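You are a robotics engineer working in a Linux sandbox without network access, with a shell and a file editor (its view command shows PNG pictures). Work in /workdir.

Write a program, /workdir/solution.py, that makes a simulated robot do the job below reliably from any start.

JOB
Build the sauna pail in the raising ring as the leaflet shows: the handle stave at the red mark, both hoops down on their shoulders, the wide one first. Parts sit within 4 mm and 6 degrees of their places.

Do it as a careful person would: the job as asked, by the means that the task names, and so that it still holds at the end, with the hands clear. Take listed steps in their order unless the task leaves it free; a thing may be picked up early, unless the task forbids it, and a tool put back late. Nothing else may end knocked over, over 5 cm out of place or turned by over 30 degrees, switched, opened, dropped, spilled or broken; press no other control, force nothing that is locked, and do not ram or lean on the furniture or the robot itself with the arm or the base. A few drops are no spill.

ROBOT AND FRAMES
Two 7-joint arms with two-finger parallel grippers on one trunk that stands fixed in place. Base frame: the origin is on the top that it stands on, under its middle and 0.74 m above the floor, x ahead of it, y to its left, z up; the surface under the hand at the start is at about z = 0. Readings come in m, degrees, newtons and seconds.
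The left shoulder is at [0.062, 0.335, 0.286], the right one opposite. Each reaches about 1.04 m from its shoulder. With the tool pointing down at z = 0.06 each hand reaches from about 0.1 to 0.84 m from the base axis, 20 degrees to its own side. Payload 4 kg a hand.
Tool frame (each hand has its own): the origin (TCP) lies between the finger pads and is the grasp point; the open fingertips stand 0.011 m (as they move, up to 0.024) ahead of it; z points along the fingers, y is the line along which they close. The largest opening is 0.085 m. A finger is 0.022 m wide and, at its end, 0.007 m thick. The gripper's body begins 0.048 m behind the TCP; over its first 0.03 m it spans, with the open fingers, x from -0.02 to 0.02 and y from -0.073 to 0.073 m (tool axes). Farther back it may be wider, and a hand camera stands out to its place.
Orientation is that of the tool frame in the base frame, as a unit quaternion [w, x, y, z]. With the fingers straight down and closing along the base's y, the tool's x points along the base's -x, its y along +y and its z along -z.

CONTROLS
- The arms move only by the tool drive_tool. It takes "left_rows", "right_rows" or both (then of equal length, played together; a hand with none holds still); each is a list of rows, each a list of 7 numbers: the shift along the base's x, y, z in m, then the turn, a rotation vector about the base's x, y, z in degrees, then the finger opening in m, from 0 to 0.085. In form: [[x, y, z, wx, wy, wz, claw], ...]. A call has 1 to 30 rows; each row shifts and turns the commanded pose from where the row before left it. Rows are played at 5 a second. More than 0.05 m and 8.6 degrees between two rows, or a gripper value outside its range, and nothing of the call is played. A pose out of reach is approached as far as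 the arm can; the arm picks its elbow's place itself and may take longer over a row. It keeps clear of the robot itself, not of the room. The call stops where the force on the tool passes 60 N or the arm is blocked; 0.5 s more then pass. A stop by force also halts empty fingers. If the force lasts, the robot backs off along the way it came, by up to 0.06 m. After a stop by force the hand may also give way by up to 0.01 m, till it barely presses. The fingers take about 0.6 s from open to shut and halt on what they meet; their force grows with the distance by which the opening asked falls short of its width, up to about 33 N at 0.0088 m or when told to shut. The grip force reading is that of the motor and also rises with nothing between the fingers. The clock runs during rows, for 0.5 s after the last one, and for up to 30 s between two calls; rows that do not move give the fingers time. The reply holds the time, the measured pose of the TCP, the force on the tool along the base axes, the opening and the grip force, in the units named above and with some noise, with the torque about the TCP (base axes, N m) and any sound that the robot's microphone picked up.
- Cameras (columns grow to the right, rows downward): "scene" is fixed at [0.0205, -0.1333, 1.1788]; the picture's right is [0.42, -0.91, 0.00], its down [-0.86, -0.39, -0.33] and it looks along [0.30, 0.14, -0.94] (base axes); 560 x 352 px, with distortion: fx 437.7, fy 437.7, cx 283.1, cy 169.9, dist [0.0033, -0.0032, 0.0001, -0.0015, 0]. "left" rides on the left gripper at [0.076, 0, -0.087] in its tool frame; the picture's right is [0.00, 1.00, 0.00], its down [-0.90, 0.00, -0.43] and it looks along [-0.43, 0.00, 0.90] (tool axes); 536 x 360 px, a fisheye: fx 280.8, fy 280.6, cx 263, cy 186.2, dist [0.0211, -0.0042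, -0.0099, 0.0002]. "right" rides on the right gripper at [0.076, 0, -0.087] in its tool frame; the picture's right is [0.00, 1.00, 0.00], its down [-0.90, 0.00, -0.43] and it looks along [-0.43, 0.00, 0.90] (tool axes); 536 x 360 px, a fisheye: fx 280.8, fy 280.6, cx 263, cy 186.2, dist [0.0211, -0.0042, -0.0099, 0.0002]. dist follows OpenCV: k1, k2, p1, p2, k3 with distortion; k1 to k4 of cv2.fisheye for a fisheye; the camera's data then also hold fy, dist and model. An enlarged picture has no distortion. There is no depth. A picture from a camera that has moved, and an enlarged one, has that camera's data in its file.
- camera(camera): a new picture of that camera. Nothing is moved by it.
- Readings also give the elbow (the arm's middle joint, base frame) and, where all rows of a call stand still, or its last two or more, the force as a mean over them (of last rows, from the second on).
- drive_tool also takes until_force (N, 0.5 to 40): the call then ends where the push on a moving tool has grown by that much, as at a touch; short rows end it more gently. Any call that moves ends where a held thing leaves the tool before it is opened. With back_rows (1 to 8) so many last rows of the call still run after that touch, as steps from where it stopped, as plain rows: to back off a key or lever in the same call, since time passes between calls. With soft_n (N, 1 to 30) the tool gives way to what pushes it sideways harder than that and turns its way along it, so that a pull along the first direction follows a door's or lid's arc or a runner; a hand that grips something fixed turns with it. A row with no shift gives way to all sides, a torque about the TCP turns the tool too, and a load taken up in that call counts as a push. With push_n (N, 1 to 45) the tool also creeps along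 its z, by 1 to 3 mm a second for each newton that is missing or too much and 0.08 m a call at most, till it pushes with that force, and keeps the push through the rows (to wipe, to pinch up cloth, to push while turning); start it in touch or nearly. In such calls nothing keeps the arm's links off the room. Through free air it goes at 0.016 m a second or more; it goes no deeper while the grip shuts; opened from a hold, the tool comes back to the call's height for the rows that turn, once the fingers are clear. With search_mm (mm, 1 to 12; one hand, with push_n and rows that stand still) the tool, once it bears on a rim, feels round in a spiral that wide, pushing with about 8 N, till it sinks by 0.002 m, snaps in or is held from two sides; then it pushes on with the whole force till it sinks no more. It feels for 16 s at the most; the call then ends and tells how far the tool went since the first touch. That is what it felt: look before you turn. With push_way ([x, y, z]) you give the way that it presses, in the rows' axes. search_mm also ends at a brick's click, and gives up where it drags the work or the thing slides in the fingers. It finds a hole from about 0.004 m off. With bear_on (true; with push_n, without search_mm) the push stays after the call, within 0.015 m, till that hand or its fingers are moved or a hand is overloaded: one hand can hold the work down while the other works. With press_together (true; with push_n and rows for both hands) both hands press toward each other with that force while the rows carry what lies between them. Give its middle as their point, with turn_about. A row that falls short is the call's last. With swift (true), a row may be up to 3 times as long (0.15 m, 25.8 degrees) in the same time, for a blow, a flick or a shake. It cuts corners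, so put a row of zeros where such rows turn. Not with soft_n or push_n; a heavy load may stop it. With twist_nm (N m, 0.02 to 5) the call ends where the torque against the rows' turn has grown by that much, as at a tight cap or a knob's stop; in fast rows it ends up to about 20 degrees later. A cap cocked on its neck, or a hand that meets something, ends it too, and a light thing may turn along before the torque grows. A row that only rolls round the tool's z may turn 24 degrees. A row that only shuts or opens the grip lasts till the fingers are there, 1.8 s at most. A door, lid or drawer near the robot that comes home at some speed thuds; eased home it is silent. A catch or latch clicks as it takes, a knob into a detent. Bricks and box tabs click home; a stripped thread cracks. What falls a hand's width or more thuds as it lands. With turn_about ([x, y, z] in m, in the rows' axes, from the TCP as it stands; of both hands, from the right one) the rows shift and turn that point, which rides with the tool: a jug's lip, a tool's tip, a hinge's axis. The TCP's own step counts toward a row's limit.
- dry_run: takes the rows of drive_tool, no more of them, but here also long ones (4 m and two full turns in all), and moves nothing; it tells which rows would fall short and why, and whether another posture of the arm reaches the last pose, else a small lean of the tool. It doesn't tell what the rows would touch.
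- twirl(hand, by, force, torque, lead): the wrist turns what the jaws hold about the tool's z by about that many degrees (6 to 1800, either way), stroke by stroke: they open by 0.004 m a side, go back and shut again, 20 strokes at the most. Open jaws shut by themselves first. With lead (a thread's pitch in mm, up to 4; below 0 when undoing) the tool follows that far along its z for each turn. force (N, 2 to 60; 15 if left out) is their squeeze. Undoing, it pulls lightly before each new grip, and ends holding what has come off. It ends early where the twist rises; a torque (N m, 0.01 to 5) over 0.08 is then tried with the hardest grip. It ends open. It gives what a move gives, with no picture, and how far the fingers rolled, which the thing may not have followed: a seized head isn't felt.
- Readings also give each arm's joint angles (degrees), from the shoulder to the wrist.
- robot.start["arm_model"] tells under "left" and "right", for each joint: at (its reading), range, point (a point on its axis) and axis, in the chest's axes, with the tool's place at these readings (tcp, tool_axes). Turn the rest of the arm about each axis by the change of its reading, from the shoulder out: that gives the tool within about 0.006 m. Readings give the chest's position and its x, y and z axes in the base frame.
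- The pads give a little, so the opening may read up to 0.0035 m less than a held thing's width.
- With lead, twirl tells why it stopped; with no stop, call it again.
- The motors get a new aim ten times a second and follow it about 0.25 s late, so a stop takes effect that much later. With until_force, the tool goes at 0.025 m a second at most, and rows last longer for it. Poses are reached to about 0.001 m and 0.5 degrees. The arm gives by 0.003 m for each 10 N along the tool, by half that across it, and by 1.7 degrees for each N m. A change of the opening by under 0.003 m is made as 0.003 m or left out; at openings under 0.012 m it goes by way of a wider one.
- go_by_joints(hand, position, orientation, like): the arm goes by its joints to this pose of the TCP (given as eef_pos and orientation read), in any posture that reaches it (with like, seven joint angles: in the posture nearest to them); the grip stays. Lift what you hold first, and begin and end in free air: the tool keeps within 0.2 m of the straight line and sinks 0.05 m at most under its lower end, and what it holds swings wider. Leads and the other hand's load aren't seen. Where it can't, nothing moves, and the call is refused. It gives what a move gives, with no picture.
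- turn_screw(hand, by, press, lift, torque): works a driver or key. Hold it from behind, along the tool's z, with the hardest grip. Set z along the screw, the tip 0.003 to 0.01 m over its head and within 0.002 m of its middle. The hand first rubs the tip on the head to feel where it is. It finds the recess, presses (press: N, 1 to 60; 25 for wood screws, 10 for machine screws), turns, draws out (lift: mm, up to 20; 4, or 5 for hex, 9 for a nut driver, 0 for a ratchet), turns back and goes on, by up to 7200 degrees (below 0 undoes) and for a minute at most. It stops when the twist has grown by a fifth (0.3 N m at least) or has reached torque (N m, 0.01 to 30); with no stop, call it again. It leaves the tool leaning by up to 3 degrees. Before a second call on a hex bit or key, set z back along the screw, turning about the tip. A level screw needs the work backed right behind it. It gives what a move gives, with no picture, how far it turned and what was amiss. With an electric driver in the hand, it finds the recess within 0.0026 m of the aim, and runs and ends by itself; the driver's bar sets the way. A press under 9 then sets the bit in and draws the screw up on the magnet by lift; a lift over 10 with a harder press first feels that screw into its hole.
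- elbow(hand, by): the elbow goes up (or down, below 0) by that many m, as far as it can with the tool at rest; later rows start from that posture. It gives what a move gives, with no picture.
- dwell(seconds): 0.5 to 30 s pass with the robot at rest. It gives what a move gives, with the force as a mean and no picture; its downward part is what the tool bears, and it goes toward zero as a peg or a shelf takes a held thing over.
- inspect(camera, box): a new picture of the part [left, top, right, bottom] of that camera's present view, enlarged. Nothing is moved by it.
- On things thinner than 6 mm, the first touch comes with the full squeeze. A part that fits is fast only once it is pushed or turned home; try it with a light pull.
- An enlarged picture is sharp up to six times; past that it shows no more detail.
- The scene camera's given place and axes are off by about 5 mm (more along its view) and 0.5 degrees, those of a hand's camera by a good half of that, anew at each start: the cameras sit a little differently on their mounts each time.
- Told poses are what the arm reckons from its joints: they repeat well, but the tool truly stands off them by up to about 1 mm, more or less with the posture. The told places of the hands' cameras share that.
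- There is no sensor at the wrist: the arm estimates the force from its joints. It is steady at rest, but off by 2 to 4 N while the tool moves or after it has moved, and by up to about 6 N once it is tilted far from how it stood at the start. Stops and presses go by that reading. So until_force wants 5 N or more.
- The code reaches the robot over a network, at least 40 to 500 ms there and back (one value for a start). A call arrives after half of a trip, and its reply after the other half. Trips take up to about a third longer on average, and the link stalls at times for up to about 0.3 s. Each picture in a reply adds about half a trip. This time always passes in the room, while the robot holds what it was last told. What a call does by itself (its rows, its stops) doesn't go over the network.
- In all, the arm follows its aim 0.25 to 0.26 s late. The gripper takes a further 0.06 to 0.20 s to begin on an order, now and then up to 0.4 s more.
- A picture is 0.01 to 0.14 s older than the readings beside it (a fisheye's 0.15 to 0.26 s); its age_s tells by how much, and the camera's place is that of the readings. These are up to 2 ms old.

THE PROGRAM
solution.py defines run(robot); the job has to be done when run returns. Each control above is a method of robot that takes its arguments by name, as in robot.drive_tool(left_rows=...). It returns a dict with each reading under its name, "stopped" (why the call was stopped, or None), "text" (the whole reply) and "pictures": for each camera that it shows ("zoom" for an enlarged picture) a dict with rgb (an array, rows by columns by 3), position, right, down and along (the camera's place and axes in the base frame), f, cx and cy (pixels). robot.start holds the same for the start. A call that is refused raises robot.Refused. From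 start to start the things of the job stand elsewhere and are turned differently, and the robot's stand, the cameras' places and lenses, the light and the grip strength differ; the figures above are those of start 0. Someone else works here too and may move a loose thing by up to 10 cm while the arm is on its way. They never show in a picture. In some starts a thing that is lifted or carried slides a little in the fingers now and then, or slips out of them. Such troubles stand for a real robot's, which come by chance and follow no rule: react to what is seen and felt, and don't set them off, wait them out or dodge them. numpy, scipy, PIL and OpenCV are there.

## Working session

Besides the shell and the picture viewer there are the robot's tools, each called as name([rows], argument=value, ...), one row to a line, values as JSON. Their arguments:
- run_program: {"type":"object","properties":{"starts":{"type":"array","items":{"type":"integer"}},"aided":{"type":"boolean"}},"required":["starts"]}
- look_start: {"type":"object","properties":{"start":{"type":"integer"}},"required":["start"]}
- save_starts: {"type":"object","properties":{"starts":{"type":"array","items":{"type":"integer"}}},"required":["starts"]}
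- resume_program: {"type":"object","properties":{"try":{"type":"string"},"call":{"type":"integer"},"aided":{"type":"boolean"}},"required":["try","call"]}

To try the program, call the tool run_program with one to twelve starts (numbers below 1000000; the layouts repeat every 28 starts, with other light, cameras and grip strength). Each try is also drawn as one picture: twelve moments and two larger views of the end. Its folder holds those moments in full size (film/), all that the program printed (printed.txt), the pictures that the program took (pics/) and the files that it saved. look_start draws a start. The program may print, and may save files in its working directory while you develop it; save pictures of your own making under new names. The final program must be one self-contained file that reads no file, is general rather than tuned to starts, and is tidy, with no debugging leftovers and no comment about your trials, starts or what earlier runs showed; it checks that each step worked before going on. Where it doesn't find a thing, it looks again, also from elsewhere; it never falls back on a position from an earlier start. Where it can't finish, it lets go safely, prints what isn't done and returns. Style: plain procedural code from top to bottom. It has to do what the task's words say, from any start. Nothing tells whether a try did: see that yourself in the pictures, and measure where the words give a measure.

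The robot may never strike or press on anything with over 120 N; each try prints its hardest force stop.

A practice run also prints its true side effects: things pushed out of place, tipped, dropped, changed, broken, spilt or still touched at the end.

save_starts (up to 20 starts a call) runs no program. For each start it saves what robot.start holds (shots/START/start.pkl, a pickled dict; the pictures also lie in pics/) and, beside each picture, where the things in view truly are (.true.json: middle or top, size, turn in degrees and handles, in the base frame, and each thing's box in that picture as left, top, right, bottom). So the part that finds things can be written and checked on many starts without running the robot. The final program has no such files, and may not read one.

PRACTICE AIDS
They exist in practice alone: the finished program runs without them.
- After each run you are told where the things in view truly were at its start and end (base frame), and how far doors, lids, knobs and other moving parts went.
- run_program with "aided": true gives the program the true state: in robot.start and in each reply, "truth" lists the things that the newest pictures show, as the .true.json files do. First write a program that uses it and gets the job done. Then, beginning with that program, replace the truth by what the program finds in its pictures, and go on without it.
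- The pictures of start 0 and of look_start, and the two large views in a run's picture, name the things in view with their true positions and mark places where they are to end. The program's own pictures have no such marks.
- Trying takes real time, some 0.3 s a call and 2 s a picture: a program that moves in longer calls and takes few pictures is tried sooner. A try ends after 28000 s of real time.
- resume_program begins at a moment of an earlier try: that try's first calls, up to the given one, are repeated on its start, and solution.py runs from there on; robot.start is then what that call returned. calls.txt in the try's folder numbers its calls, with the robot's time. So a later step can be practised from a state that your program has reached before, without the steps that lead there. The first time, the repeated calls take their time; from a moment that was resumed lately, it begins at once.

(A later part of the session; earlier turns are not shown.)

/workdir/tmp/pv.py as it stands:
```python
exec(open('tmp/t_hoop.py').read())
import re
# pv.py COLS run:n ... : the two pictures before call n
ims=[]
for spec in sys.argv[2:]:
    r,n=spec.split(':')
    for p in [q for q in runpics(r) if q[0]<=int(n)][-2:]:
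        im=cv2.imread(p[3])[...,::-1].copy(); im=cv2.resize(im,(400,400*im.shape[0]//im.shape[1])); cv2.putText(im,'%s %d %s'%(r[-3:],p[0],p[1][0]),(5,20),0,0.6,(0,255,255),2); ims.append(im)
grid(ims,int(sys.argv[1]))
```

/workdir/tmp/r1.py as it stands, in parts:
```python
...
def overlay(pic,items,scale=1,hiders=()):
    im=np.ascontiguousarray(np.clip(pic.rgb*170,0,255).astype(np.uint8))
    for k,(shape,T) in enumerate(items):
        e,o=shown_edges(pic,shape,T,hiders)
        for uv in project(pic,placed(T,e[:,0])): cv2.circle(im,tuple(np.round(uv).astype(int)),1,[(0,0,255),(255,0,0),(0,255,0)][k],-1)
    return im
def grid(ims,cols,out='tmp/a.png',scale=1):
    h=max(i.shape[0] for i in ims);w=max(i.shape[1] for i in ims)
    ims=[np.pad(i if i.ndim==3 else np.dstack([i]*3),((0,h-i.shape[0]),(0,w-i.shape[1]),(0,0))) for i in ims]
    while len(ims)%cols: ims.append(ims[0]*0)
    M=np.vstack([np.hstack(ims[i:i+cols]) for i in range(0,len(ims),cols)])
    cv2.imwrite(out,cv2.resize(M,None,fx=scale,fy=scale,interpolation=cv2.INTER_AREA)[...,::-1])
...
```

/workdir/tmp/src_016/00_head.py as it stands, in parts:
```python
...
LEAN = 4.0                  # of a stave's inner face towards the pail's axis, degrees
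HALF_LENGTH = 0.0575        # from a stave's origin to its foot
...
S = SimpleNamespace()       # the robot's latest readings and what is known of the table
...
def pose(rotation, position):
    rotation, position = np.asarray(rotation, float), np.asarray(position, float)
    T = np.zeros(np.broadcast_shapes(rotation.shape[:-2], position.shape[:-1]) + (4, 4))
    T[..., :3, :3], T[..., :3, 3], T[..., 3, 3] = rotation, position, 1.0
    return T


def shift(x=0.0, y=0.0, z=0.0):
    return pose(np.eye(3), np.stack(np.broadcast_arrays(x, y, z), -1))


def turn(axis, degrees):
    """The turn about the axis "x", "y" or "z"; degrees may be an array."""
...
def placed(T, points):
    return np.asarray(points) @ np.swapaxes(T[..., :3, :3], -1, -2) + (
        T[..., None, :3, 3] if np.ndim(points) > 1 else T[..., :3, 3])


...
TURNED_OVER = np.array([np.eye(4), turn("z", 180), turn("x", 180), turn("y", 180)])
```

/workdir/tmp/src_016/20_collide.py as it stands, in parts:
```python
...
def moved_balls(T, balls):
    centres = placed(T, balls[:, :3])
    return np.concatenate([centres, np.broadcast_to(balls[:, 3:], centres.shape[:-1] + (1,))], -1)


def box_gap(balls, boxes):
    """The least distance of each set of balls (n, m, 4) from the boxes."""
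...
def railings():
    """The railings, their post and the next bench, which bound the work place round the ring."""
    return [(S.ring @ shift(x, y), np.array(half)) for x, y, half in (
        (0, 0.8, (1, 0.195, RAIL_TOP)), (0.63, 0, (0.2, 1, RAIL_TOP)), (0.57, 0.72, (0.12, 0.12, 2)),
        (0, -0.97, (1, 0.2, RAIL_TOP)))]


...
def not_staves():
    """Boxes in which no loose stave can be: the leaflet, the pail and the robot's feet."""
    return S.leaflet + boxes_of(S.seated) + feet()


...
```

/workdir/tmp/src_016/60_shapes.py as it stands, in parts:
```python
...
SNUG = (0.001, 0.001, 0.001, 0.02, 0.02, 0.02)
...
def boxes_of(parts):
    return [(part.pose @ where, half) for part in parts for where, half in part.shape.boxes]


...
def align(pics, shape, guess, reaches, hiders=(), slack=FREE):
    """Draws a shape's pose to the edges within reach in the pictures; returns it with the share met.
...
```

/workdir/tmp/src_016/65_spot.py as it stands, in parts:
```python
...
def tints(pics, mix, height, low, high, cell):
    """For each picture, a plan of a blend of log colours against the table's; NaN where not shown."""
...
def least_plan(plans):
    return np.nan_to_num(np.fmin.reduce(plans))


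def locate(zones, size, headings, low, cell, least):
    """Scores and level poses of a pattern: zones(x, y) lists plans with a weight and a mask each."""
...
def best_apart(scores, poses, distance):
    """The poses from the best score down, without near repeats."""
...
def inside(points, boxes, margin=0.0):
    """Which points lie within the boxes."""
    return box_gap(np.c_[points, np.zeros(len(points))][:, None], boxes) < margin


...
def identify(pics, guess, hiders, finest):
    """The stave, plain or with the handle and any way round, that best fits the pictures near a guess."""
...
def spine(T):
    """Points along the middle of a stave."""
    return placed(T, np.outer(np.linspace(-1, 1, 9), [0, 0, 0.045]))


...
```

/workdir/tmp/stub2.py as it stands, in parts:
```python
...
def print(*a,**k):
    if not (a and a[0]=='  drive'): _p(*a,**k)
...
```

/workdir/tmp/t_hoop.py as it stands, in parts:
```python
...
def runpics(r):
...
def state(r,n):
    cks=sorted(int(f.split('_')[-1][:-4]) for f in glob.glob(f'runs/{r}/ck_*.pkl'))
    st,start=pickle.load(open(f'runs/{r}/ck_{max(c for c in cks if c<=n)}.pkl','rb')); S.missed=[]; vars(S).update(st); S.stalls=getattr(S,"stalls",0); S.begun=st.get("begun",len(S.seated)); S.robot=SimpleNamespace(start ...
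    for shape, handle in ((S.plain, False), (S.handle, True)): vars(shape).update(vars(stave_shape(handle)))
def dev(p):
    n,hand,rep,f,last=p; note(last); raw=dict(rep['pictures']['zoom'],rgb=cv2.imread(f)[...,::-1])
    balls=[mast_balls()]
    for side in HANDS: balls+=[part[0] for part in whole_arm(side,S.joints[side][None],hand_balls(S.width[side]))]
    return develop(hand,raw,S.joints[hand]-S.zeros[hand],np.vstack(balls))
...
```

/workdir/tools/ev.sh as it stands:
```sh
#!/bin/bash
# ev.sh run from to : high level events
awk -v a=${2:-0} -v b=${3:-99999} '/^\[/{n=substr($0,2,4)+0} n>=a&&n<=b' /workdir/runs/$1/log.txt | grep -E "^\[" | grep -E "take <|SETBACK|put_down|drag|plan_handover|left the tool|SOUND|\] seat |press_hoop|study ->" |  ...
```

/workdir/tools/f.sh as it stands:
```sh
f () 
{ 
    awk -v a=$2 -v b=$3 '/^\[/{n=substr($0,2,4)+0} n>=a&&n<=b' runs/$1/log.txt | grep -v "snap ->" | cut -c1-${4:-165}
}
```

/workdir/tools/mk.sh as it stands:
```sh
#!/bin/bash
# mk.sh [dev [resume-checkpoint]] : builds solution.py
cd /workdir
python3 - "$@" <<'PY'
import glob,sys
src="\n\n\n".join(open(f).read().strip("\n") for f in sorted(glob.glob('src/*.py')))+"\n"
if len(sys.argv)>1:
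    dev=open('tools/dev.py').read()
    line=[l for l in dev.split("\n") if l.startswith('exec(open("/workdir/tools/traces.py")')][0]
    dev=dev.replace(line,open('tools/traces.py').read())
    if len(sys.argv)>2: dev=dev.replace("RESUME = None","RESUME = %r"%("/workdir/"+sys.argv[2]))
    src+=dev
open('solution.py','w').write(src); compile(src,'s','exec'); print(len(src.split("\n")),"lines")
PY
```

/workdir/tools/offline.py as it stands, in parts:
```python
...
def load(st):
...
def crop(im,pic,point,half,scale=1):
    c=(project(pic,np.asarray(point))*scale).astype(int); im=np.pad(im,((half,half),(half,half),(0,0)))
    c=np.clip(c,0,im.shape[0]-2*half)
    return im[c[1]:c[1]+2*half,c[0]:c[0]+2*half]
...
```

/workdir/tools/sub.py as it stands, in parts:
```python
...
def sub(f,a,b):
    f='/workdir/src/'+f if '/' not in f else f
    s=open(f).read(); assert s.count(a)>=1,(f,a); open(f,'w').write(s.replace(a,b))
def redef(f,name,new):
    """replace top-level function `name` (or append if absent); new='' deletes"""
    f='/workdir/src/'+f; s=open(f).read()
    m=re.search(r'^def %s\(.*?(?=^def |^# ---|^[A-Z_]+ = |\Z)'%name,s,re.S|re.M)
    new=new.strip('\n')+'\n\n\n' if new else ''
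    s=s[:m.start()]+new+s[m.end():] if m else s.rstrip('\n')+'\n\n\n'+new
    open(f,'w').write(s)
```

```bash
cd /workdir; for s in 14 15 16 17 18 19 20 21 22 23 24 25; do echo "== $s first survey: $(awk '/survey ->/{f=1;next} f&&/CHECKPOINT/{exit} f&&/<stave|<handle/{n++} END{print n}' runs/016_start$s/log.txt) staves; surveys $(grep -c 'survey ->' runs/016_start$s/log.txt)"; tools/ev.sh 016_start$s | grep -E "SETBACK|put_down|drag|LEFT|SOUND|press_hoop" | grep -v "no stave for"; done
```

```text
== 14 first survey: 11 staves; surveys 1
== 15 first survey: 11 staves; surveys 1
== 16 first survey: 11 staves; surveys 1
== 17 first survey: 11 staves; surveys 7
[ 88 298.0] put_down left
[ 432 1242.8] !!SETBACK in take a part is no longer where it was measured
[ 464 1377.9] !!SETBACK in take a part is no longer where it was measured
== 18 first survey: 10 staves; surveys 1
== 19 first survey: 10 staves; surveys 2
[ 50 204.3] put_down left
== 20 first survey: 11 staves; surveys 3
[ 313 976.9] !!SETBACK in study a stave is not where it was seen
[ 450 1426.0] drag ns
== 21 first survey: 11 staves; surveys 1
== 22 first survey: 10 staves; surveys 10
[ 401 1226.8] !!SETBACK in study a stave is not where it was seen
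[ 464 1474.7] !!SETBACK in study a stave is not where it was seen
== 23 first survey: 11 staves; surveys 2
[ 51 192.5] drive l [ 0. 0. 141.7] [0. 0. 0.] claw 0.0 {'until_force': 25} F [-0.3, 1.2, -1.4] w 0.0 LEFT TOOL
[ 51 194.3] !!SETBACK in take the left hand did not lift its part
== 24 first survey: 10 staves; surveys 2
[ 204 601.8] !!SETBACK in take the right hand met something on its way: stopped in row 4 (right hand): the force on the tool chang
== 25 first survey: 11 staves; surveys 3
[ 376 1089.8] drag ns
[ 513 1539.2] !!SETBACK in take the left hand met something on its way: stopped in row 7 (left hand): the force on the tool change
```

```bash
cd /workdir; cat > tmp/e3.py <<'E'
exec(open('tools/sub.py').read())
redef('65_spot.py','standing_guesses','''
def standing_guesses(pics, low, high):
    """Rough poses of staves whose pale tops show within these bounds, the best outlined first."""
    plans = tints(pics, [0, 0, 1], 0.119, low, high, 0.002)
    top = least_plan(plans).clip(-0.2, 0.5) * (np.isfinite(plans).sum(0) > 1)

    def zones(x, y):
        return [(top, 1, (np.abs(x) < 0.003) & (np.abs(y) < 0.015)),
                (top, -0.9, (np.abs(np.abs(x) - 0.0095) < 0.0025) & (np.abs(y) < 0.02))]

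    def outlined(guess):
        faces = guess @ TURNED_OVER[:2] @ turn("y", -LEAN)
        return max(align(pics, S.plain, T, (0.006, 0.004, 0.002))[1] for T in faces)

    tops = best_apart(*locate(zones, 0.025, np.arange(0.0, 180.0, 15.0), low, 0.002, 0.17), 0.02)
    return sorted((T @ shift(z=0.119 - HALF_LENGTH) for T in tops), key=outlined, reverse=True)
''')
E
python3 tmp/e3.py; . tools/f.sh; tools/ev.sh 016_start17 30 560 150; f 016_start17 420 470 130 | grep -E "^\[" | grep -v drive | head -30
```

```text
[ 40 152.7] study -> <handle [0.174 0.53 0.007] z-0.02> 0.67 (6.2s)
[ 40 152.7] take <handle [0.174 0.53 0.007] z-0.02> <plan left open 0.059 cost 3.0 > 
[ 47 181.6] plan_handover -> True (0.3s)
[ 59 212.5] seat right
[ 81 271.4] study -> <stave [ 0.154 -0.034 0.007] z-0.03> 0.67 (2.5s)
[ 81 271.4] take <stave [ 0.154 -0.034 0.007] z-0.03> <plan left open 0.052 cost 4.5 > 
[ 88 298.0] plan_handover -> False (1.9s)
[ 88 298.0] put_down left
[ 118 412.1] study -> <stave [ 0.235 -0.197 0.065] z1.00> 0.72 (1.9s)
[ 118 412.1] take <stave [ 0.235 -0.197 0.065] z1.00> <plan right open 0.026 cost 2.7 direct> 
[ 125 430.4] seat right
[ 144 472.5] study -> <stave [0.235 0.446 0.065] z1.00> 0.67 (3.1s)
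[ 144 472.5] take <stave [0.235 0.446 0.065] z1.00> <plan left open 0.026 cost 1.4 direct> 
[ 151 492.2] seat left
[ 171 541.8] study -> <stave [ 0.235 -0.149 0.064] z1.00> 0.63 (2.6s)
[ 171 541.8] take <stave [ 0.235 -0.149 0.064] z1.00> <plan right open 0.026 cost 1.9 direct> 
[ 178 561.1] seat right
[ 198 607.4] study -> <stave [0.235 0.354 0.065] z1.00> 0.71 (3.6s)
[ 198 607.4] take <stave [0.235 0.354 0.065] z1.00> <plan left open 0.026 cost 2.6 direct> 
[ 205 627.1] seat left
[ 223 671.4] study -> <stave [0.235 0.308 0.065] z1.00> 0.72 (3.0s)
[ 223 671.4] take <stave [0.235 0.308 0.065] z1.00> <plan left open 0.026 cost 3.5 direct> 
[ 230 692.7] seat left
[ 251 743.3] study -> <stave [0.164 0.272 0.007] z-0.02> 0.84 (3.4s)
[ 251 743.3] take <stave [0.164 0.272 0.007] z-0.02> <plan right open 0.061 cost 2.9 > 
[ 259 769.3] plan_handover -> True (0.4s)
[ 269 795.2] seat left
[ 290 861.2] study -> <stave [ 0.331 -0.069 0.007] z-0.02> 0.85 (2.7s)
[ 290 861.2] take <stave [ 0.331 -0.069 0.007] z-0.02> <plan right open 0.060 cost 1.0 > 
[ 297 884.7] plan_handover -> True (0.5s)
[ 308 905.6] seat left
[ 331 964.1] study -> <stave [ 0.084 -0.179 0.007] z-0.02> 0.86 (2.8s)
[ 331 964.1] take <stave [ 0.084 -0.179 0.007] z-0.02> <plan left open 0.060 cost 3.5 > 
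[ 341 995.2] plan_handover -> True (0.4s)
[ 354 1020.6] seat right
[ 385 1100.8] study -> <stave [ 0.214 -0.381 0.007] z-0.02> 0.86 (2.1s)
[ 385 1100.8] take <stave [ 0.214 -0.381 0.007] z-0.02> <plan right open 0.059 cost 3.2 > 
[ 392 1125.8] plan_handover -> True (0.4s)
[ 403 1149.0] seat left
[ 423 1209.2] study -> <stave [0.159 0.39 0.007] z-0.03> 0.83 (2.6s)
[ 427 1219.6] study -> <stave [0.172 0.39 0.035] z0.55> 0.38 (4.1s)
[ 427 1219.6] take <stave [0.172 0.39 0.035] z0.55> <plan left open 0.059 cost 4.6 > 
[ 432 1242.8] !!SETBACK in take a part is no longer where it was measured
[ 457 1354.1] study -> <stave [0.159 0.39 0.007] z-0.03> 0.79 (2.8s)
[ 461 1367.0] study -> <stave [0.172 0.391 0.035] z0.54> 0.39 (3.7s)
[ 461 1367.0] take <stave [0.172 0.391 0.035] z0.54> <plan left open 0.059 cost 2.3 > 
[ 464 1377.9] !!SETBACK in take a part is no longer where it was measured
[ 488 1467.9] study -> <stave [0.159 0.39 0.007] z-0.02> 0.80 (2.5s)
[ 512 1558.4] study -> <stave [0.159 0.39 0.007] z-0.02> 0.82 (2.2s)
[ 536 1638.5] study -> <stave [0.159 0.39 0.007] z-0.02> 0.81 (2.5s)
[ 423 1209.2] study -> <stave [0.159 0.39  0.007] z-0.03> 0.83  (2.6s)
[ 423 1209.2] CHECKPOINT seated 10 hoops 0
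[ 423 1209.2] next_stave -> [<stave [0.171 0.39  0.034] z0.51>,<plan left open 0.045 cost 3.9 >] (2.6s)
[ 423 1209.2] study left <stave [0.171 0.39  0.034] z0.51>
[ 427 1219.6] study -> <stave [0.172 0.39  0.035] z0.55> 0.38  (4.1s)
[ 427 1219.6] take <stave [0.172 0.39  0.035] z0.55> <plan left open 0.059 cost 4.6 > [pic,pic]
[ 432 1242.8]   !!SETBACK in take a part is no longer where it was measured
[ 432 1242.8] free_hands
[ 432 1242.8] check_pail
[ 437 1265.6]   stands -> True  (0.0s)
[ 437 1265.6]   stands -> True  (0.0s)
[ 437 1265.6]   stands -> True  (0.0s)
[ 437 1265.6]   stands -> True  (0.0s)
[ 437 1265.6]   stands -> True  (0.0s)
[ 437 1265.6]   stands -> True  (0.0s)
[ 437 1265.6]   stands -> True  (0.0s)
[ 437 1265.6]   stands -> True  (0.0s)
[ 437 1265.6]   stands -> True  (0.0s)
[ 437 1265.6]   stands -> True  (0.0s)
[ 437 1265.6] survey
[ 452 1313.5] survey -> 
[ 452 1313.5] CHECKPOINT seated 10 hoops 0
[ 452 1313.5] next_stave -> [<stave [0.159 0.391 0.007] z-0.03>,<plan left open 0.052 cost 5.4 >] (1.2s)
[ 452 1313.5] study left <stave [0.159 0.391 0.007] z-0.03>
[ 457 1354.1] study -> <stave [0.159 0.39  0.007] z-0.03> 0.79  (2.8s)
[ 457 1354.1] CHECKPOINT seated 10 hoops 0
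[ 457 1354.1] next_stave -> [<stave [0.167 0.39  0.034] z0.51>,<plan left open 0.045 cost 2.9 >] (2.8s)
[ 457 1354.1] study left <stave [0.167 0.39  0.034] z0.51>
[ 461 1367.0] study -> <stave [0.172 0.391 0.035] z0.54> 0.39  (3.7s)
[ 461 1367.0] take <stave [0.172 0.391 0.035] z0.54> <plan left open 0.059 cost 2.3 > [pic,pic]
```

```bash
cd /workdir; cat > tmp/t_ph.py <<'E'
exec(open('tmp/t_hoop.py').read())
r='016_start17'; P=runpics(r); ims=[]
for n in (423,457,488):
    state(r,n); pics=[dev(q) for q in [q for q in P if q[0]<=n][-2:]]
    print(n,[(s.pose[:3,3].round(3),s.pose[:3,2].round(2),round(s.share,2),[round(align([p],s.shape,s.pose,(0.002,0.0015),[],SNUG)[1],2) for p in pics]) for s in S.loose])
    ims+=[crop(overlay(pic,[(s.shape,s.pose) for s in S.loose[1:]],2),pic,S.loose[0].pose[:3,3],260,2) for pic in pics]
grid(ims,3)
E
OMP_NUM_THREADS=1 python3 tmp/t_ph.py
```

```text
423 [(array([0.159, 0.39 , 0.007]), array([ 0.37,  0.93, -0.03]), np.float64(0.83), [np.float64(0.83), np.float64(0.83)]), (array([0.171, 0.39 , 0.034]), array([-0.14, -0.85,  0.51]), np.float64(0.4), [np.float64(0.55), np.float64(0.26)])]
457 [(array([0.159, 0.39 , 0.007]), array([ 0.37,  0.93, -0.03]), np.float64(0.79), [np.float64(0.82), np.float64(0.82)]), (array([0.167, 0.39 , 0.034]), array([-0.21, -0.83,  0.51]), np.float64(0.41), [np.float64(0.52), np.float64(0.29)])]
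488 [(array([0.159, 0.39 , 0.007]), array([ 0.38,  0.93, -0.02]), np.float64(0.61), [np.float64(0.81), np.float64(0.8)])]
```

View /workdir/tmp/a.png

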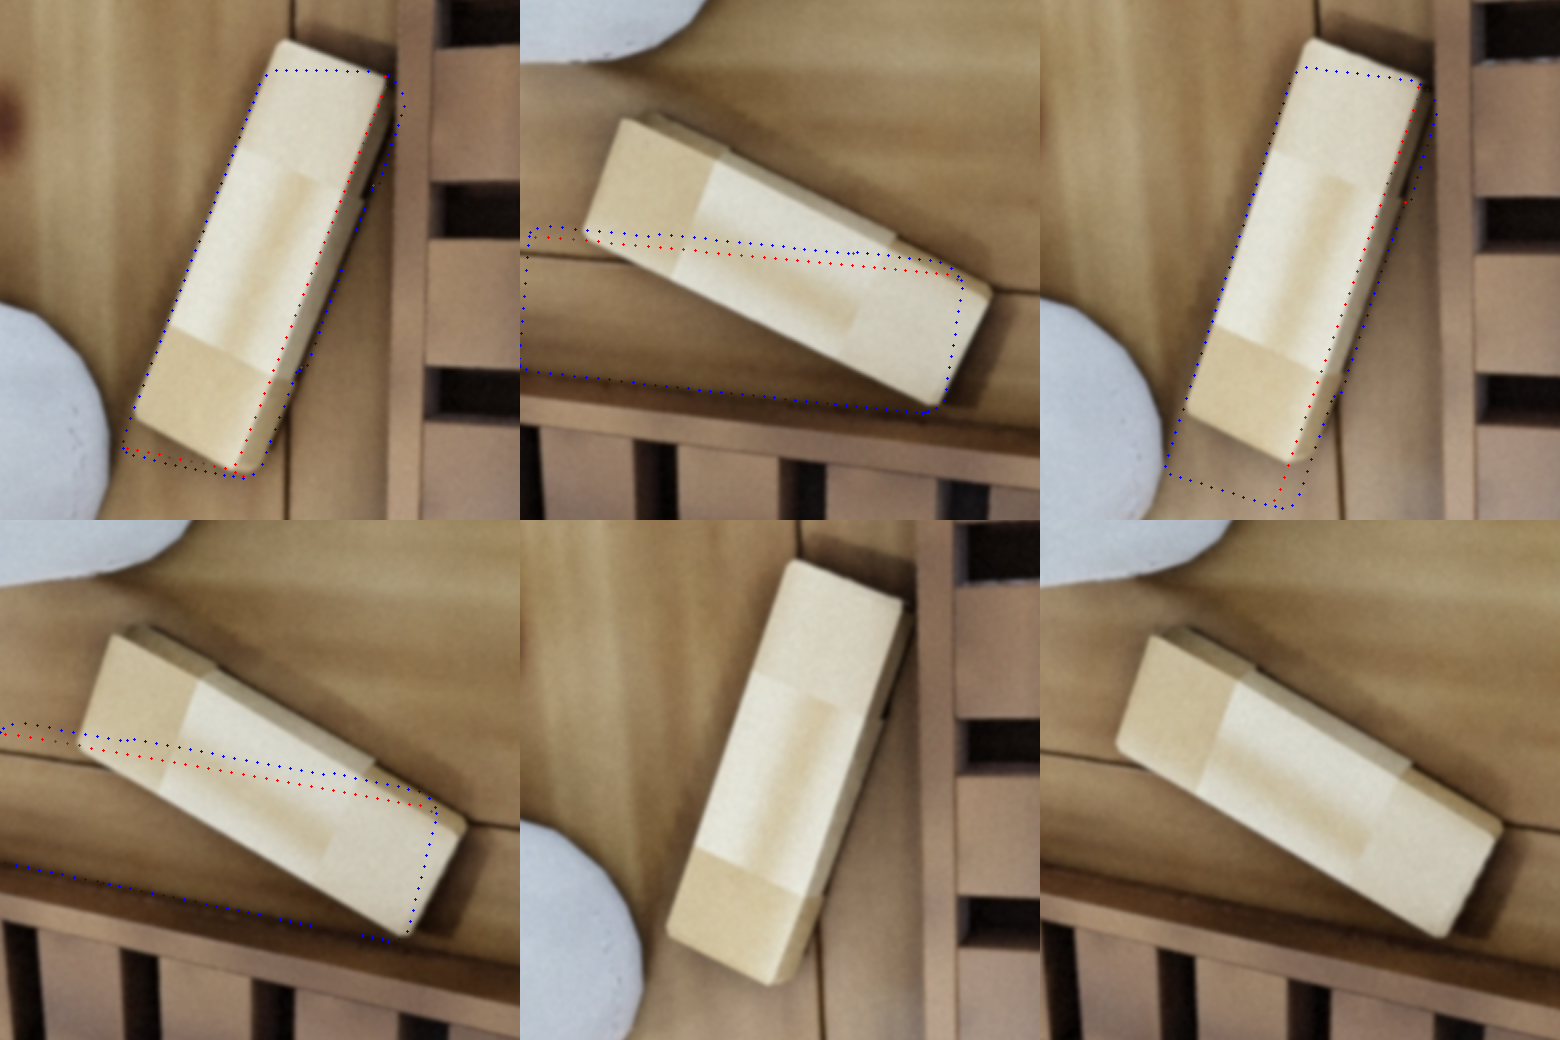

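```bash
cd /workdir; cat > tmp/e4.py <<'E'
exec(open('tools/sub.py').read())
redef('65_spot.py','confirm','''
def lies_over(upper, lower):
    lifted = moved_balls(shift(z=np.arange(0.008, 0.06, 0.008)) @ lower.pose, lower.shape.balls - [0, 0, 0, 0.003])
    return box_gap(lifted, boxes_of([upper])).min() < 0


def confirm(pics, guesses, finest, misses):
    """Notes the staves that show at the guesses, until so many guesses have failed.

    One that would lie over another has to show nearly as well as that does."""
    for guess in guesses:
        taken = not_staves() + railings() + boxes_of(S.loose)
        if misses and inside(spine(guess), taken, 0.002).mean() < 0.4:
            stave = identify(pics, guess, taken, finest)
            lowest = placed(stave.pose, stave.shape.corners)[:, 2].min()
            needed = max([0.4] + [other.share - 0.25 for other in S.loose if lies_over(stave, other)])
            if stave.share > needed and -0.006 < lowest < 0.05 and inside(spine(stave.pose), taken).mean() < 0.3:
                S.loose.append(stave)
            else:
                misses -= 1
''')
redef('70_take.py','lies_over','')
E
python3 tmp/e4.py; . tools/f.sh; f 016_start20 270 340 130 | grep -v "stands ->" | grep -v "drive" | head -40; echo; f 016_start24 196 206 170; echo; f 016_start25 505 514 170;  echo; f 016_start23 40 52 170
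```

```text
[ 272  858.5] study -> <stave [0.214 0.202 0.007] z-0.02> 0.83  (5.4s)
[ 272  858.5] take <stave [0.214 0.202 0.007] z-0.02> <plan right open 0.053 cost 2.8 > [pic,pic]
[ 279  886.3] hand_over right
[ 279  886.3]   plan_handover -> True (0.5s)
[ 286  901.8]   check_grip right [pic,pic] array
[ 286  901.8]   check_grip -> 0.7 mm 2.3 deg  (0.1s)
[ 291  914.7] seat left
[ 299  937.7]   check_grip left [pic,pic] array [0.0000,0.0100,0.0100,0.3000]
[ 299  937.7]   check_grip -> 0.8 mm 0.5 deg  (0.8s)
[ 307  956.2] CHECKPOINT seated 7 hoops 0
[ 307  956.2] next_stave -> [<stave [ 0.258 -0.345  0.063] z0.87>,<plan right open 0.026 cost 0.7 direct>] (3.1s)
[ 307  956.2] study right <stave [ 0.258 -0.345  0.063] z0.87>
[ 313  976.9]   !!SETBACK in study a stave is not where it was seen
[ 313  976.9] free_hands
[ 313  976.9] check_pail
[ 319  995.3] survey
[ 333 1048.4] survey -> 
      <stave [0.275 0.21  0.006] z-0.00> 0.78 
      <stave [ 0.214 -0.289  0.014] z0.15> 0.67 
      <stave [ 0.335 -0.347  0.064] z1.00> 0.66 
      <stave [ 0.214 -0.242  0.007] z-0.03> 0.46 
      <part [0.538 0.266 0.012] z1.00> 0.00 
      <part [ 0.543 -0.403  0.007] z1.00> 0.00 
      <part [ 0.336  0.231 -0.   ] z1.00> 0.39 
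      <part [ 0.335 -0.35  -0.   ] z1.00> 0.44  (20.3s)
[ 333 1048.4] CHECKPOINT seated 7 hoops 0
[ 333 1048.4] next_stave -> [<stave [ 0.335 -0.347  0.064] z1.00>,<plan right open 0.026 cost 1.3 direct>] (1.0s)
[ 333 1048.4] study right <stave [ 0.335 -0.347  0.064] z1.00>
[ 337 1077.1] study -> <stave [ 0.336 -0.347  0.065] z1.00> 0.74  (2.9s)
[ 337 1077.1] take <stave [ 0.336 -0.347  0.065] z1.00> <plan right open 0.026 cost 0.9 direct> [pic,pic]

[ 199  586.0] study -> <stave [ 0.176 -0.32   0.006] z-0.01> 0.83  (2.0s)
[ 199  586.0] take <stave [ 0.176 -0.32   0.006] z-0.01> <plan right open 0.060 cost 1.4 > [pic,pic]
[ 201  593.1]   drive r [0. 0. 0.] [0. 0. 0.] claw 0.06  F [0.3, -0.6, 0.5] w 0.0604 
[ 203  594.5]   drive r [  -0.    -0.4 -119.8] [-0.   0.  -0.1] claw 0.06 {'until_force': 15} F [0.4, -0.2, 0.5] w 0.0604 
[ 204  600.4]   drive r [-16.5  -5.7 -30.8] [-0.1  0.  -0. ] claw 0.06 {'until_force': 15} F [-0.8, 0.5, 0.0] w 0.0604 stopped in row 4 (right hand): the force on the too
[ 204  601.8]   !!SETBACK in take the right hand met something on its way: stopped in row 4 (right hand): the force on the tool changed by as much as was asked; the comma
[ 204  601.8] free_hands
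[ 205  601.8]   drive r [  0.    0.  110.6] [0. 0. 0.] claw 0.06 {'until_force': 25} F [-0.2, 0.2, 0.4] w 0.0604 
[ 205  607.0] check_pail

[ 508 1526.9]   take <part [0.545 0.274 0.011] z1.00> <plan left open 0.026 cost -0.4 > [pic,pic]
[ 510 1530.8]     drive l [0. 0. 0.] [0. 0. 0.] claw 0.026  F [2.1, 2.1, 2.5] w 0.0264 
[ 512 1531.8]     drive l [  -0.5    0.1 -109.2] [-0.1 -0.  -0. ] claw 0.026 {'until_force': 15} F [0.5, -0.2, 1.6] w 0.0264 
[ 513 1537.2]     drive l [ -0.3   0.1 -34. ] [-0.1 -0.  -0. ] claw 0.026 {'until_force': 15} F [0.6, 0.4, 4.6] w 0.0269 stopped in row 7 (left hand): the force on the to
[ 513 1539.2]     !!SETBACK in take the left hand met something on its way: stopped in row 7 (left hand): the force on the tool changed by as much as was asked; the comma
[ 513 1539.2] free_hands
[ 514 1539.2]   drive l [  0.    0.  118.8] [0. 0. 0.] claw 0.026 {'until_force': 25} F [1.0, 1.5, -1.0] w 0.0264 
[ 514 1544.6] survey

[  43  168.5] study -> <handle [0.442 0.437 0.007] z-0.02> 0.83  (4.6s)
[  43  168.5] take <handle [0.442 0.437 0.007] z-0.02> <plan left open 0.056 cost 0.2 > [pic,pic]
[  46  180.8]   drive l [0. 0. 0.] [0. 0. 0.] claw 0.056  F [-0.8, 1.0, 1.0] w 0.0563 
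[  48  182.3]   drive l [  -0.2    0.4 -116.4] [-0.2  0.1  0.1] claw 0.056 {'until_force': 15} F [0.4, 0.3, 1.5] w 0.0563 
[  49  188.5]   drive l [ -0.7  -1.2 -36.3] [0.3 0.  0.1] claw 0.056 {'until_force': 15} F [0.2, 1.0, 1.6] w 0.0563 
[  50  190.9]   drive l [0. 0. 0.] [0. 0. 0.] claw 0.0  F [0.4, 0.9, 1.0] w 0.0381 
[  51  192.5]   drive l [  0.    0.  141.7] [0. 0. 0.] claw 0.0 {'until_force': 25} F [-0.3, 1.2, -1.4] w 0.0 stopped in row 7 (left hand): the held thing left the tool; 
[  51  194.3]   !!SETBACK in take the left hand did not lift its part
[  51  194.3] free_hands
[  52  194.3]   drive l [0. 0. 0.] [0. 0. 0.] claw 0.0  F [-0.6, 1.2, -1.4] w 0.0 
```

```bash
cd /workdir; python3 tmp/pv.py 4 016_start20:313 016_start24:200 016_start24:204 016_start25:509 016_start25:513 016_start23:45
```

```text
(no output)
```

View /workdir/tmp/a.png

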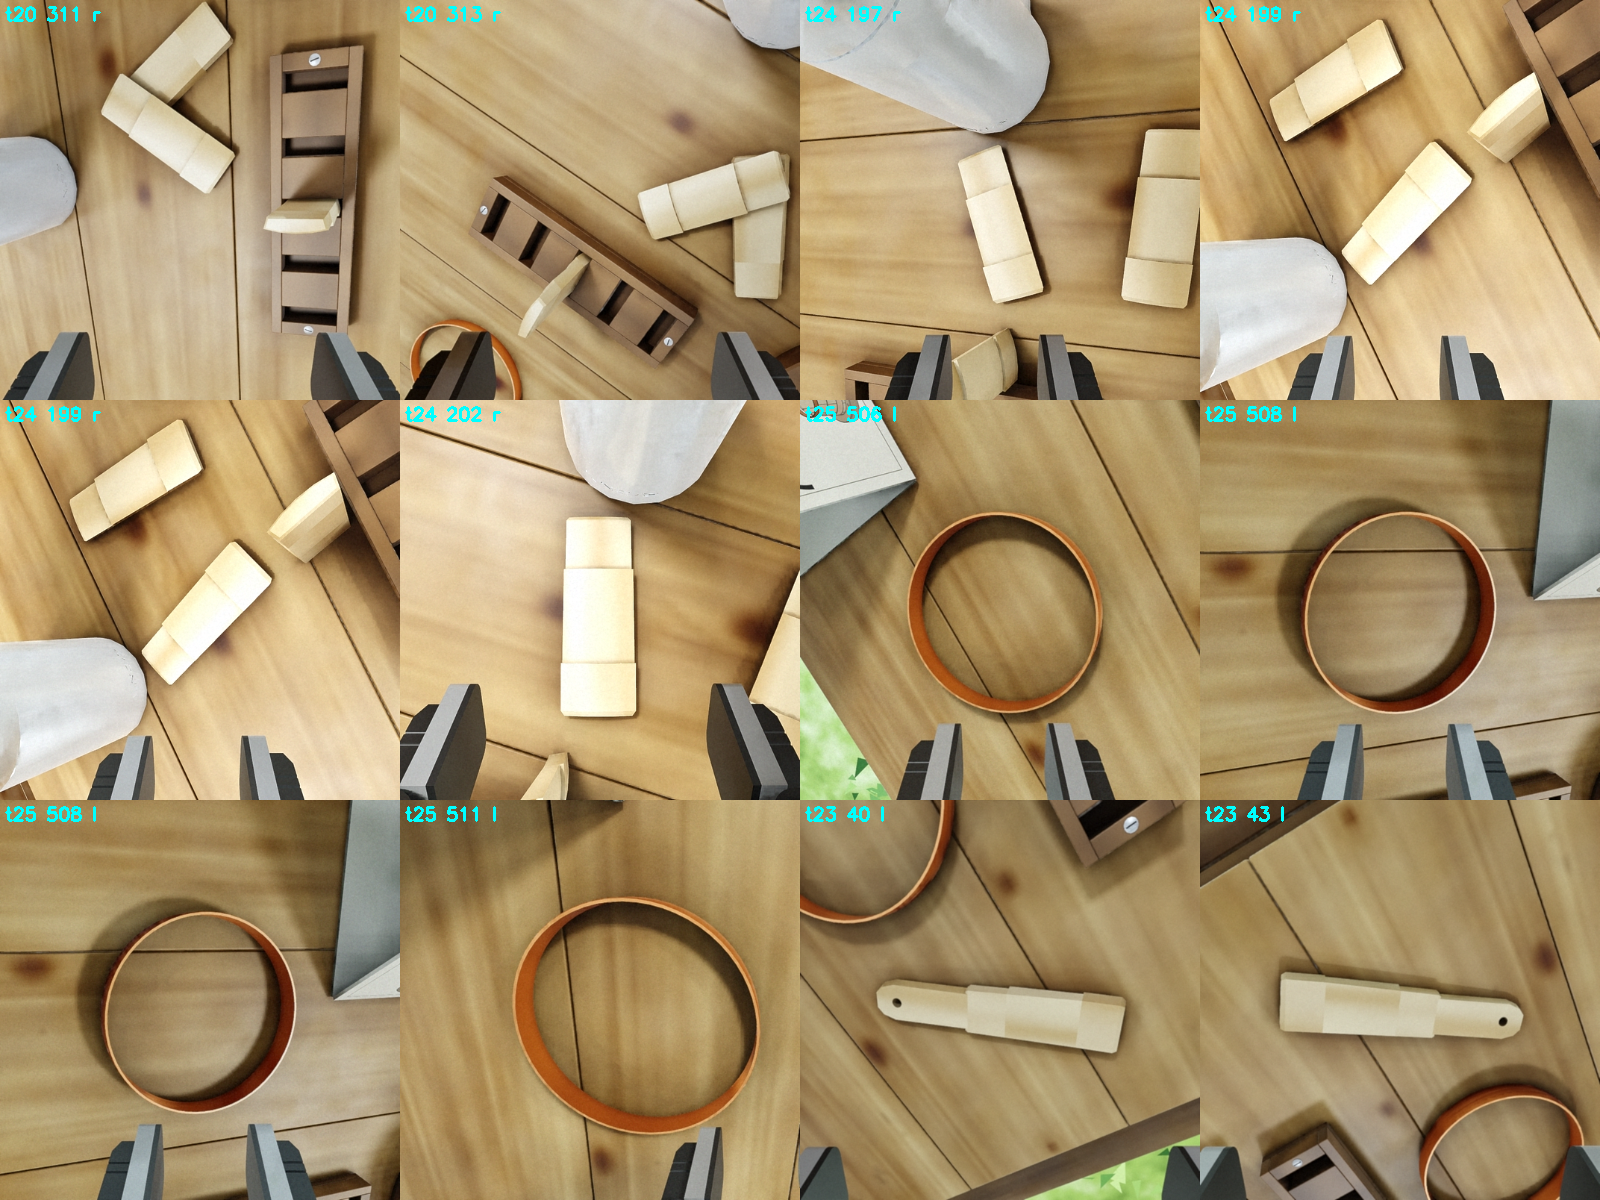

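```bash
cd /workdir; . tools/f.sh; f 016_start25 514 545 150 | grep -v "stands ->" | head -30; python3 - <<'E'
import pickle,numpy as np
C=pickle.load(open('/workdir/runs/016_start25/calls.pkl','rb'))
for n in (512,513): print(C[n][0],C[n][2]['left_eef_pos'],C[n][2]['left_contact_force'],C[n][2]['stopped'], len(C[n][1]['left_rows']))
print(C[513][2]['text'][:900])
E
f 016_start23 66 90 150 | grep -v "stands ->" | head -40 | grep -E "handle|drive"
```

```text
[ 514 1539.2]   drive l [  0.    0.  118.8] [0. 0. 0.] claw 0.026 {'until_force': 25} F [1.0, 1.5, -1.0] w 0.0264 
[ 514 1544.6] survey
[ 527 1574.8] survey -> 
      <part [0.507 0.345 0.012] z1.00> 0.00 
      <part [ 0.509 -0.396  0.007] z1.00> 0.00 
      <part [ 0.334  0.231 -0.   ] z1.00> 0.45 
      <part [ 0.334 -0.35  -0.   ] z1.00> 0.42  (17.2s)
[ 527 1574.8] CHECKPOINT seated 11 hoops 0
[ 527 1574.8] find_on_pail <part [0.507 0.345 0.012] z1.00> 0.0420
[ 533 1633.9] find_on_pail -> None [] (0.3s)
[ 533 1633.9] check_pail
[ 539 1664.2] take_hoop <part [0.507 0.345 0.012] z1.00>
[ 544 1687.9]   take <part [0.507 0.344 0.01 ] z1.00> <plan left open 0.026 cost -0.6 > [pic,pic]
drive_tool [0.4703, 0.267, 0.0646] [0.5, -0.2, 1.6] None 22
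drive_tool [0.4735, 0.2676, 0.0448] [0.6, 0.4, 4.6] stopped in row 7 (left hand): the force on the tool changed by as much as was asked; the commanded pose now lies on the row's line, as far along as the tool got 7
clock: 1539.2
left_eef_pos: [0.4735, 0.2676, 0.0448]
left_orientation: [-0.006, 0.738, -0.674, 0.001]
left_contact_force: [0.6, 0.4, 4.6]
left_wrist_torque: [-0.07, 0.2, 0.0]
left_grip_width: 0.0269
left_finger_force: 0.1
left_joint angles: [-8.1, 39.9, -24.6, 111.1, 29.1, 34.7, 49.1]
left_elbow: [0.324, 0.3742, 0.6099]
right_eef_pos: [0.3398, -0.5401, 0.4501]
right_orientation: [-0.001, 0.707, 0.708, 0.002]
right_contact_force: [0.8, -1.2, -0.4]
right_wrist_torque: [-0.08, 0.23, -0.31]
right_grip_width: 0.0612
right_finger_force: 0.1
right_joint angles: [85.2, -34.1, 71.2, 75.9, 34.7, 112.1, 87.3]
right_elbow: [0.0501, -0.5609, 0.6379]
left joints allow a turn about the tool's z of: [160.0, -310.0]
chest position: [-0.0002, -0.0001, 0.286]
chest axes: [[1.0, 0.0, 0.0001], [0.0, 1.0, 0.0], [-0.0001, 0.0, 1.0]]
stopped in row 7 (left hand): the force on the tool changed by as much as was 
      <handle [0.445 0.438 0.007] z-0.02> 0.67 
[  67  240.6] next_stave -> [<handle [0.445 0.438 0.007] z-0.02>,<plan left open 0.057 cost 1.1 >] (2.9s)
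[  67  240.6] study left <handle [0.445 0.438 0.007] z-0.02>
[  72  289.4] study -> <handle [0.445 0.438 0.007] z-0.02> 0.86  (6.0s)
[  72  289.4] take <handle [0.445 0.438 0.007] z-0.02> <plan left open 0.057 cost 0.4 > [pic,pic]
[  74  301.5]   drive l [0. 0. 0.] [0. 0. 0.] claw 0.057  F [1.6, 2.8, 1.6] w 0.0567 
[  76  303.0]   drive l [   0.2   -0.1 -116.6] [ 0.2  0.2 -0.2] claw 0.057 {'until_force': 15} F [0.0, 2.3, 1.5] w 0.0567 
[  77  309.3]   drive l [  0.8   1.9 -33.4] [-0.2 -0.5  0.2] claw 0.057 {'until_force': 15} F [1.2, 1.1, 1.6] w 0.0567 
[  78  311.4]   drive l [0. 0. 0.] [0. 0. 0.] claw 0.0  F [0.3, 1.8, 0.6] w 0.0385 
[  79  313.4]   drive l [  0.    0.  141.6] [0. 0. 0.] claw 0.0 {'until_force': 25} F [-0.8, 1.6, -0.6] w 0.0385 
[  85  334.8]   drive r [0. 0. 0.] [0. 0. 0.] claw 0.036  F [0.2, -0.4, 1.3] w 0.0364 
[  89  341.7]   drive r [ -1.1  11.7 -37.4] [-0.2  0.5 -0.6] claw 0.036 {'until_force': 15} F [-0.6, -1.0, 1.1] w 0.0364 
[  90  345.5]   drive r [ -3.   12.1 -37.8] [ 0.3 -0.1 -0.3] claw 0.036 {'until_force': 10} F [0.1, -1.1, 1.8] w 0.0364 
```

```bash
cd /workdir; tools/mk.sh; python3 tmp/pv.py 4 015_start113:338 015_start115:230 015_start116:396 015_start125:329 015_start114:328; for s in 112 113 114 115 116 117 118 119 120 122 124 125; do echo "$s $(grep FAULTS runs/015_start$s/log.txt | cut -c15-) | $(grep 'FAULT DROP' runs/015_start$s/log.txt | cut -c2-5 | tr '\n' ' ') | $(tail -2 runs/015_start$s/printed.txt | tr '\n' ' ' | cut -c1-110)"; done
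```

```text
2177 lines
112   FAULTS {'stave': (4, 'low'), 'hoop': (1, 'near')} |  198  702  | The pail is built. seated 11 hoops 2 setbacks 0 clock 2729.8 calls 770 
113   FAULTS {'stave': (8, 'hover'), 'hoop': (0, 'hover')} |  325  |  seated 8 hoops 0 setbacks 0 clock 3055.8 calls 1443 
114   FAULTS {'stave': (7, 'inside'), 'hoop': (0, 'low')} |  314  | Not in place: 6 of the staves, the wide hoop, the narrow hoop seated 5 hoops 0 setbacks 16 clock 1346.2 calls 
115   FAULTS {'stave': (5, 'inside'), 'hoop': (1, 'hover')} |  217  | Setback: a stave can be neither taken nor slid out seated 9 hoops 0 setbacks 2 clock 5205.8 calls 1427 
116   FAULTS {'stave': (9, 'hover'), 'hoop': (1, 'hover')} |  384  845  | Not in place: the narrow hoop seated 11 hoops 1 setbacks 16 clock 4518.8 calls 1167 
117   FAULTS {'stave': (3, 'inside'), 'hoop': (1, 'near')} |  173  630  | The pail is built. seated 11 hoops 2 setbacks 0 clock 2619.6 calls 778 
118   FAULTS {'stave': (5, 'inside'), 'hoop': (1, 'hover')} |  235  735  | Not in place: the narrow hoop seated 11 hoops 1 setbacks 16 clock 4194.2 calls 1118 
119   FAULTS {'stave': (6, 'hover'), 'hoop': (0, 'hover')} |  263  621  | The pail is built. seated 11 hoops 2 setbacks 0 clock 3117.3 calls 855 
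120  |  | Not in place: 11 of the staves, the wide hoop, the narrow hoop seated 0 hoops 0 setbacks 16 clock 866.7 calls 
122   FAULTS {'stave': (7, 'inside'), 'hoop': (1, 'hover')} |  372  717  | Not in place: the narrow hoop seated 11 hoops 1 setbacks 16 clock 4179.2 calls 1029 
124   FAULTS {'stave': (6, 'low'), 'hoop': (1, 'low')} |  297  605  | Not in place: the narrow hoop seated 11 hoops 1 setbacks 16 clock 3516.7 calls 925 
125   FAULTS {'stave': (5, 'inside'), 'hoop': (0, 'hover')} |  316  | Setback: no stave for the next place is to be seen seated 10 hoops 0 setbacks 7 clock 5205.1 calls 1495 
```

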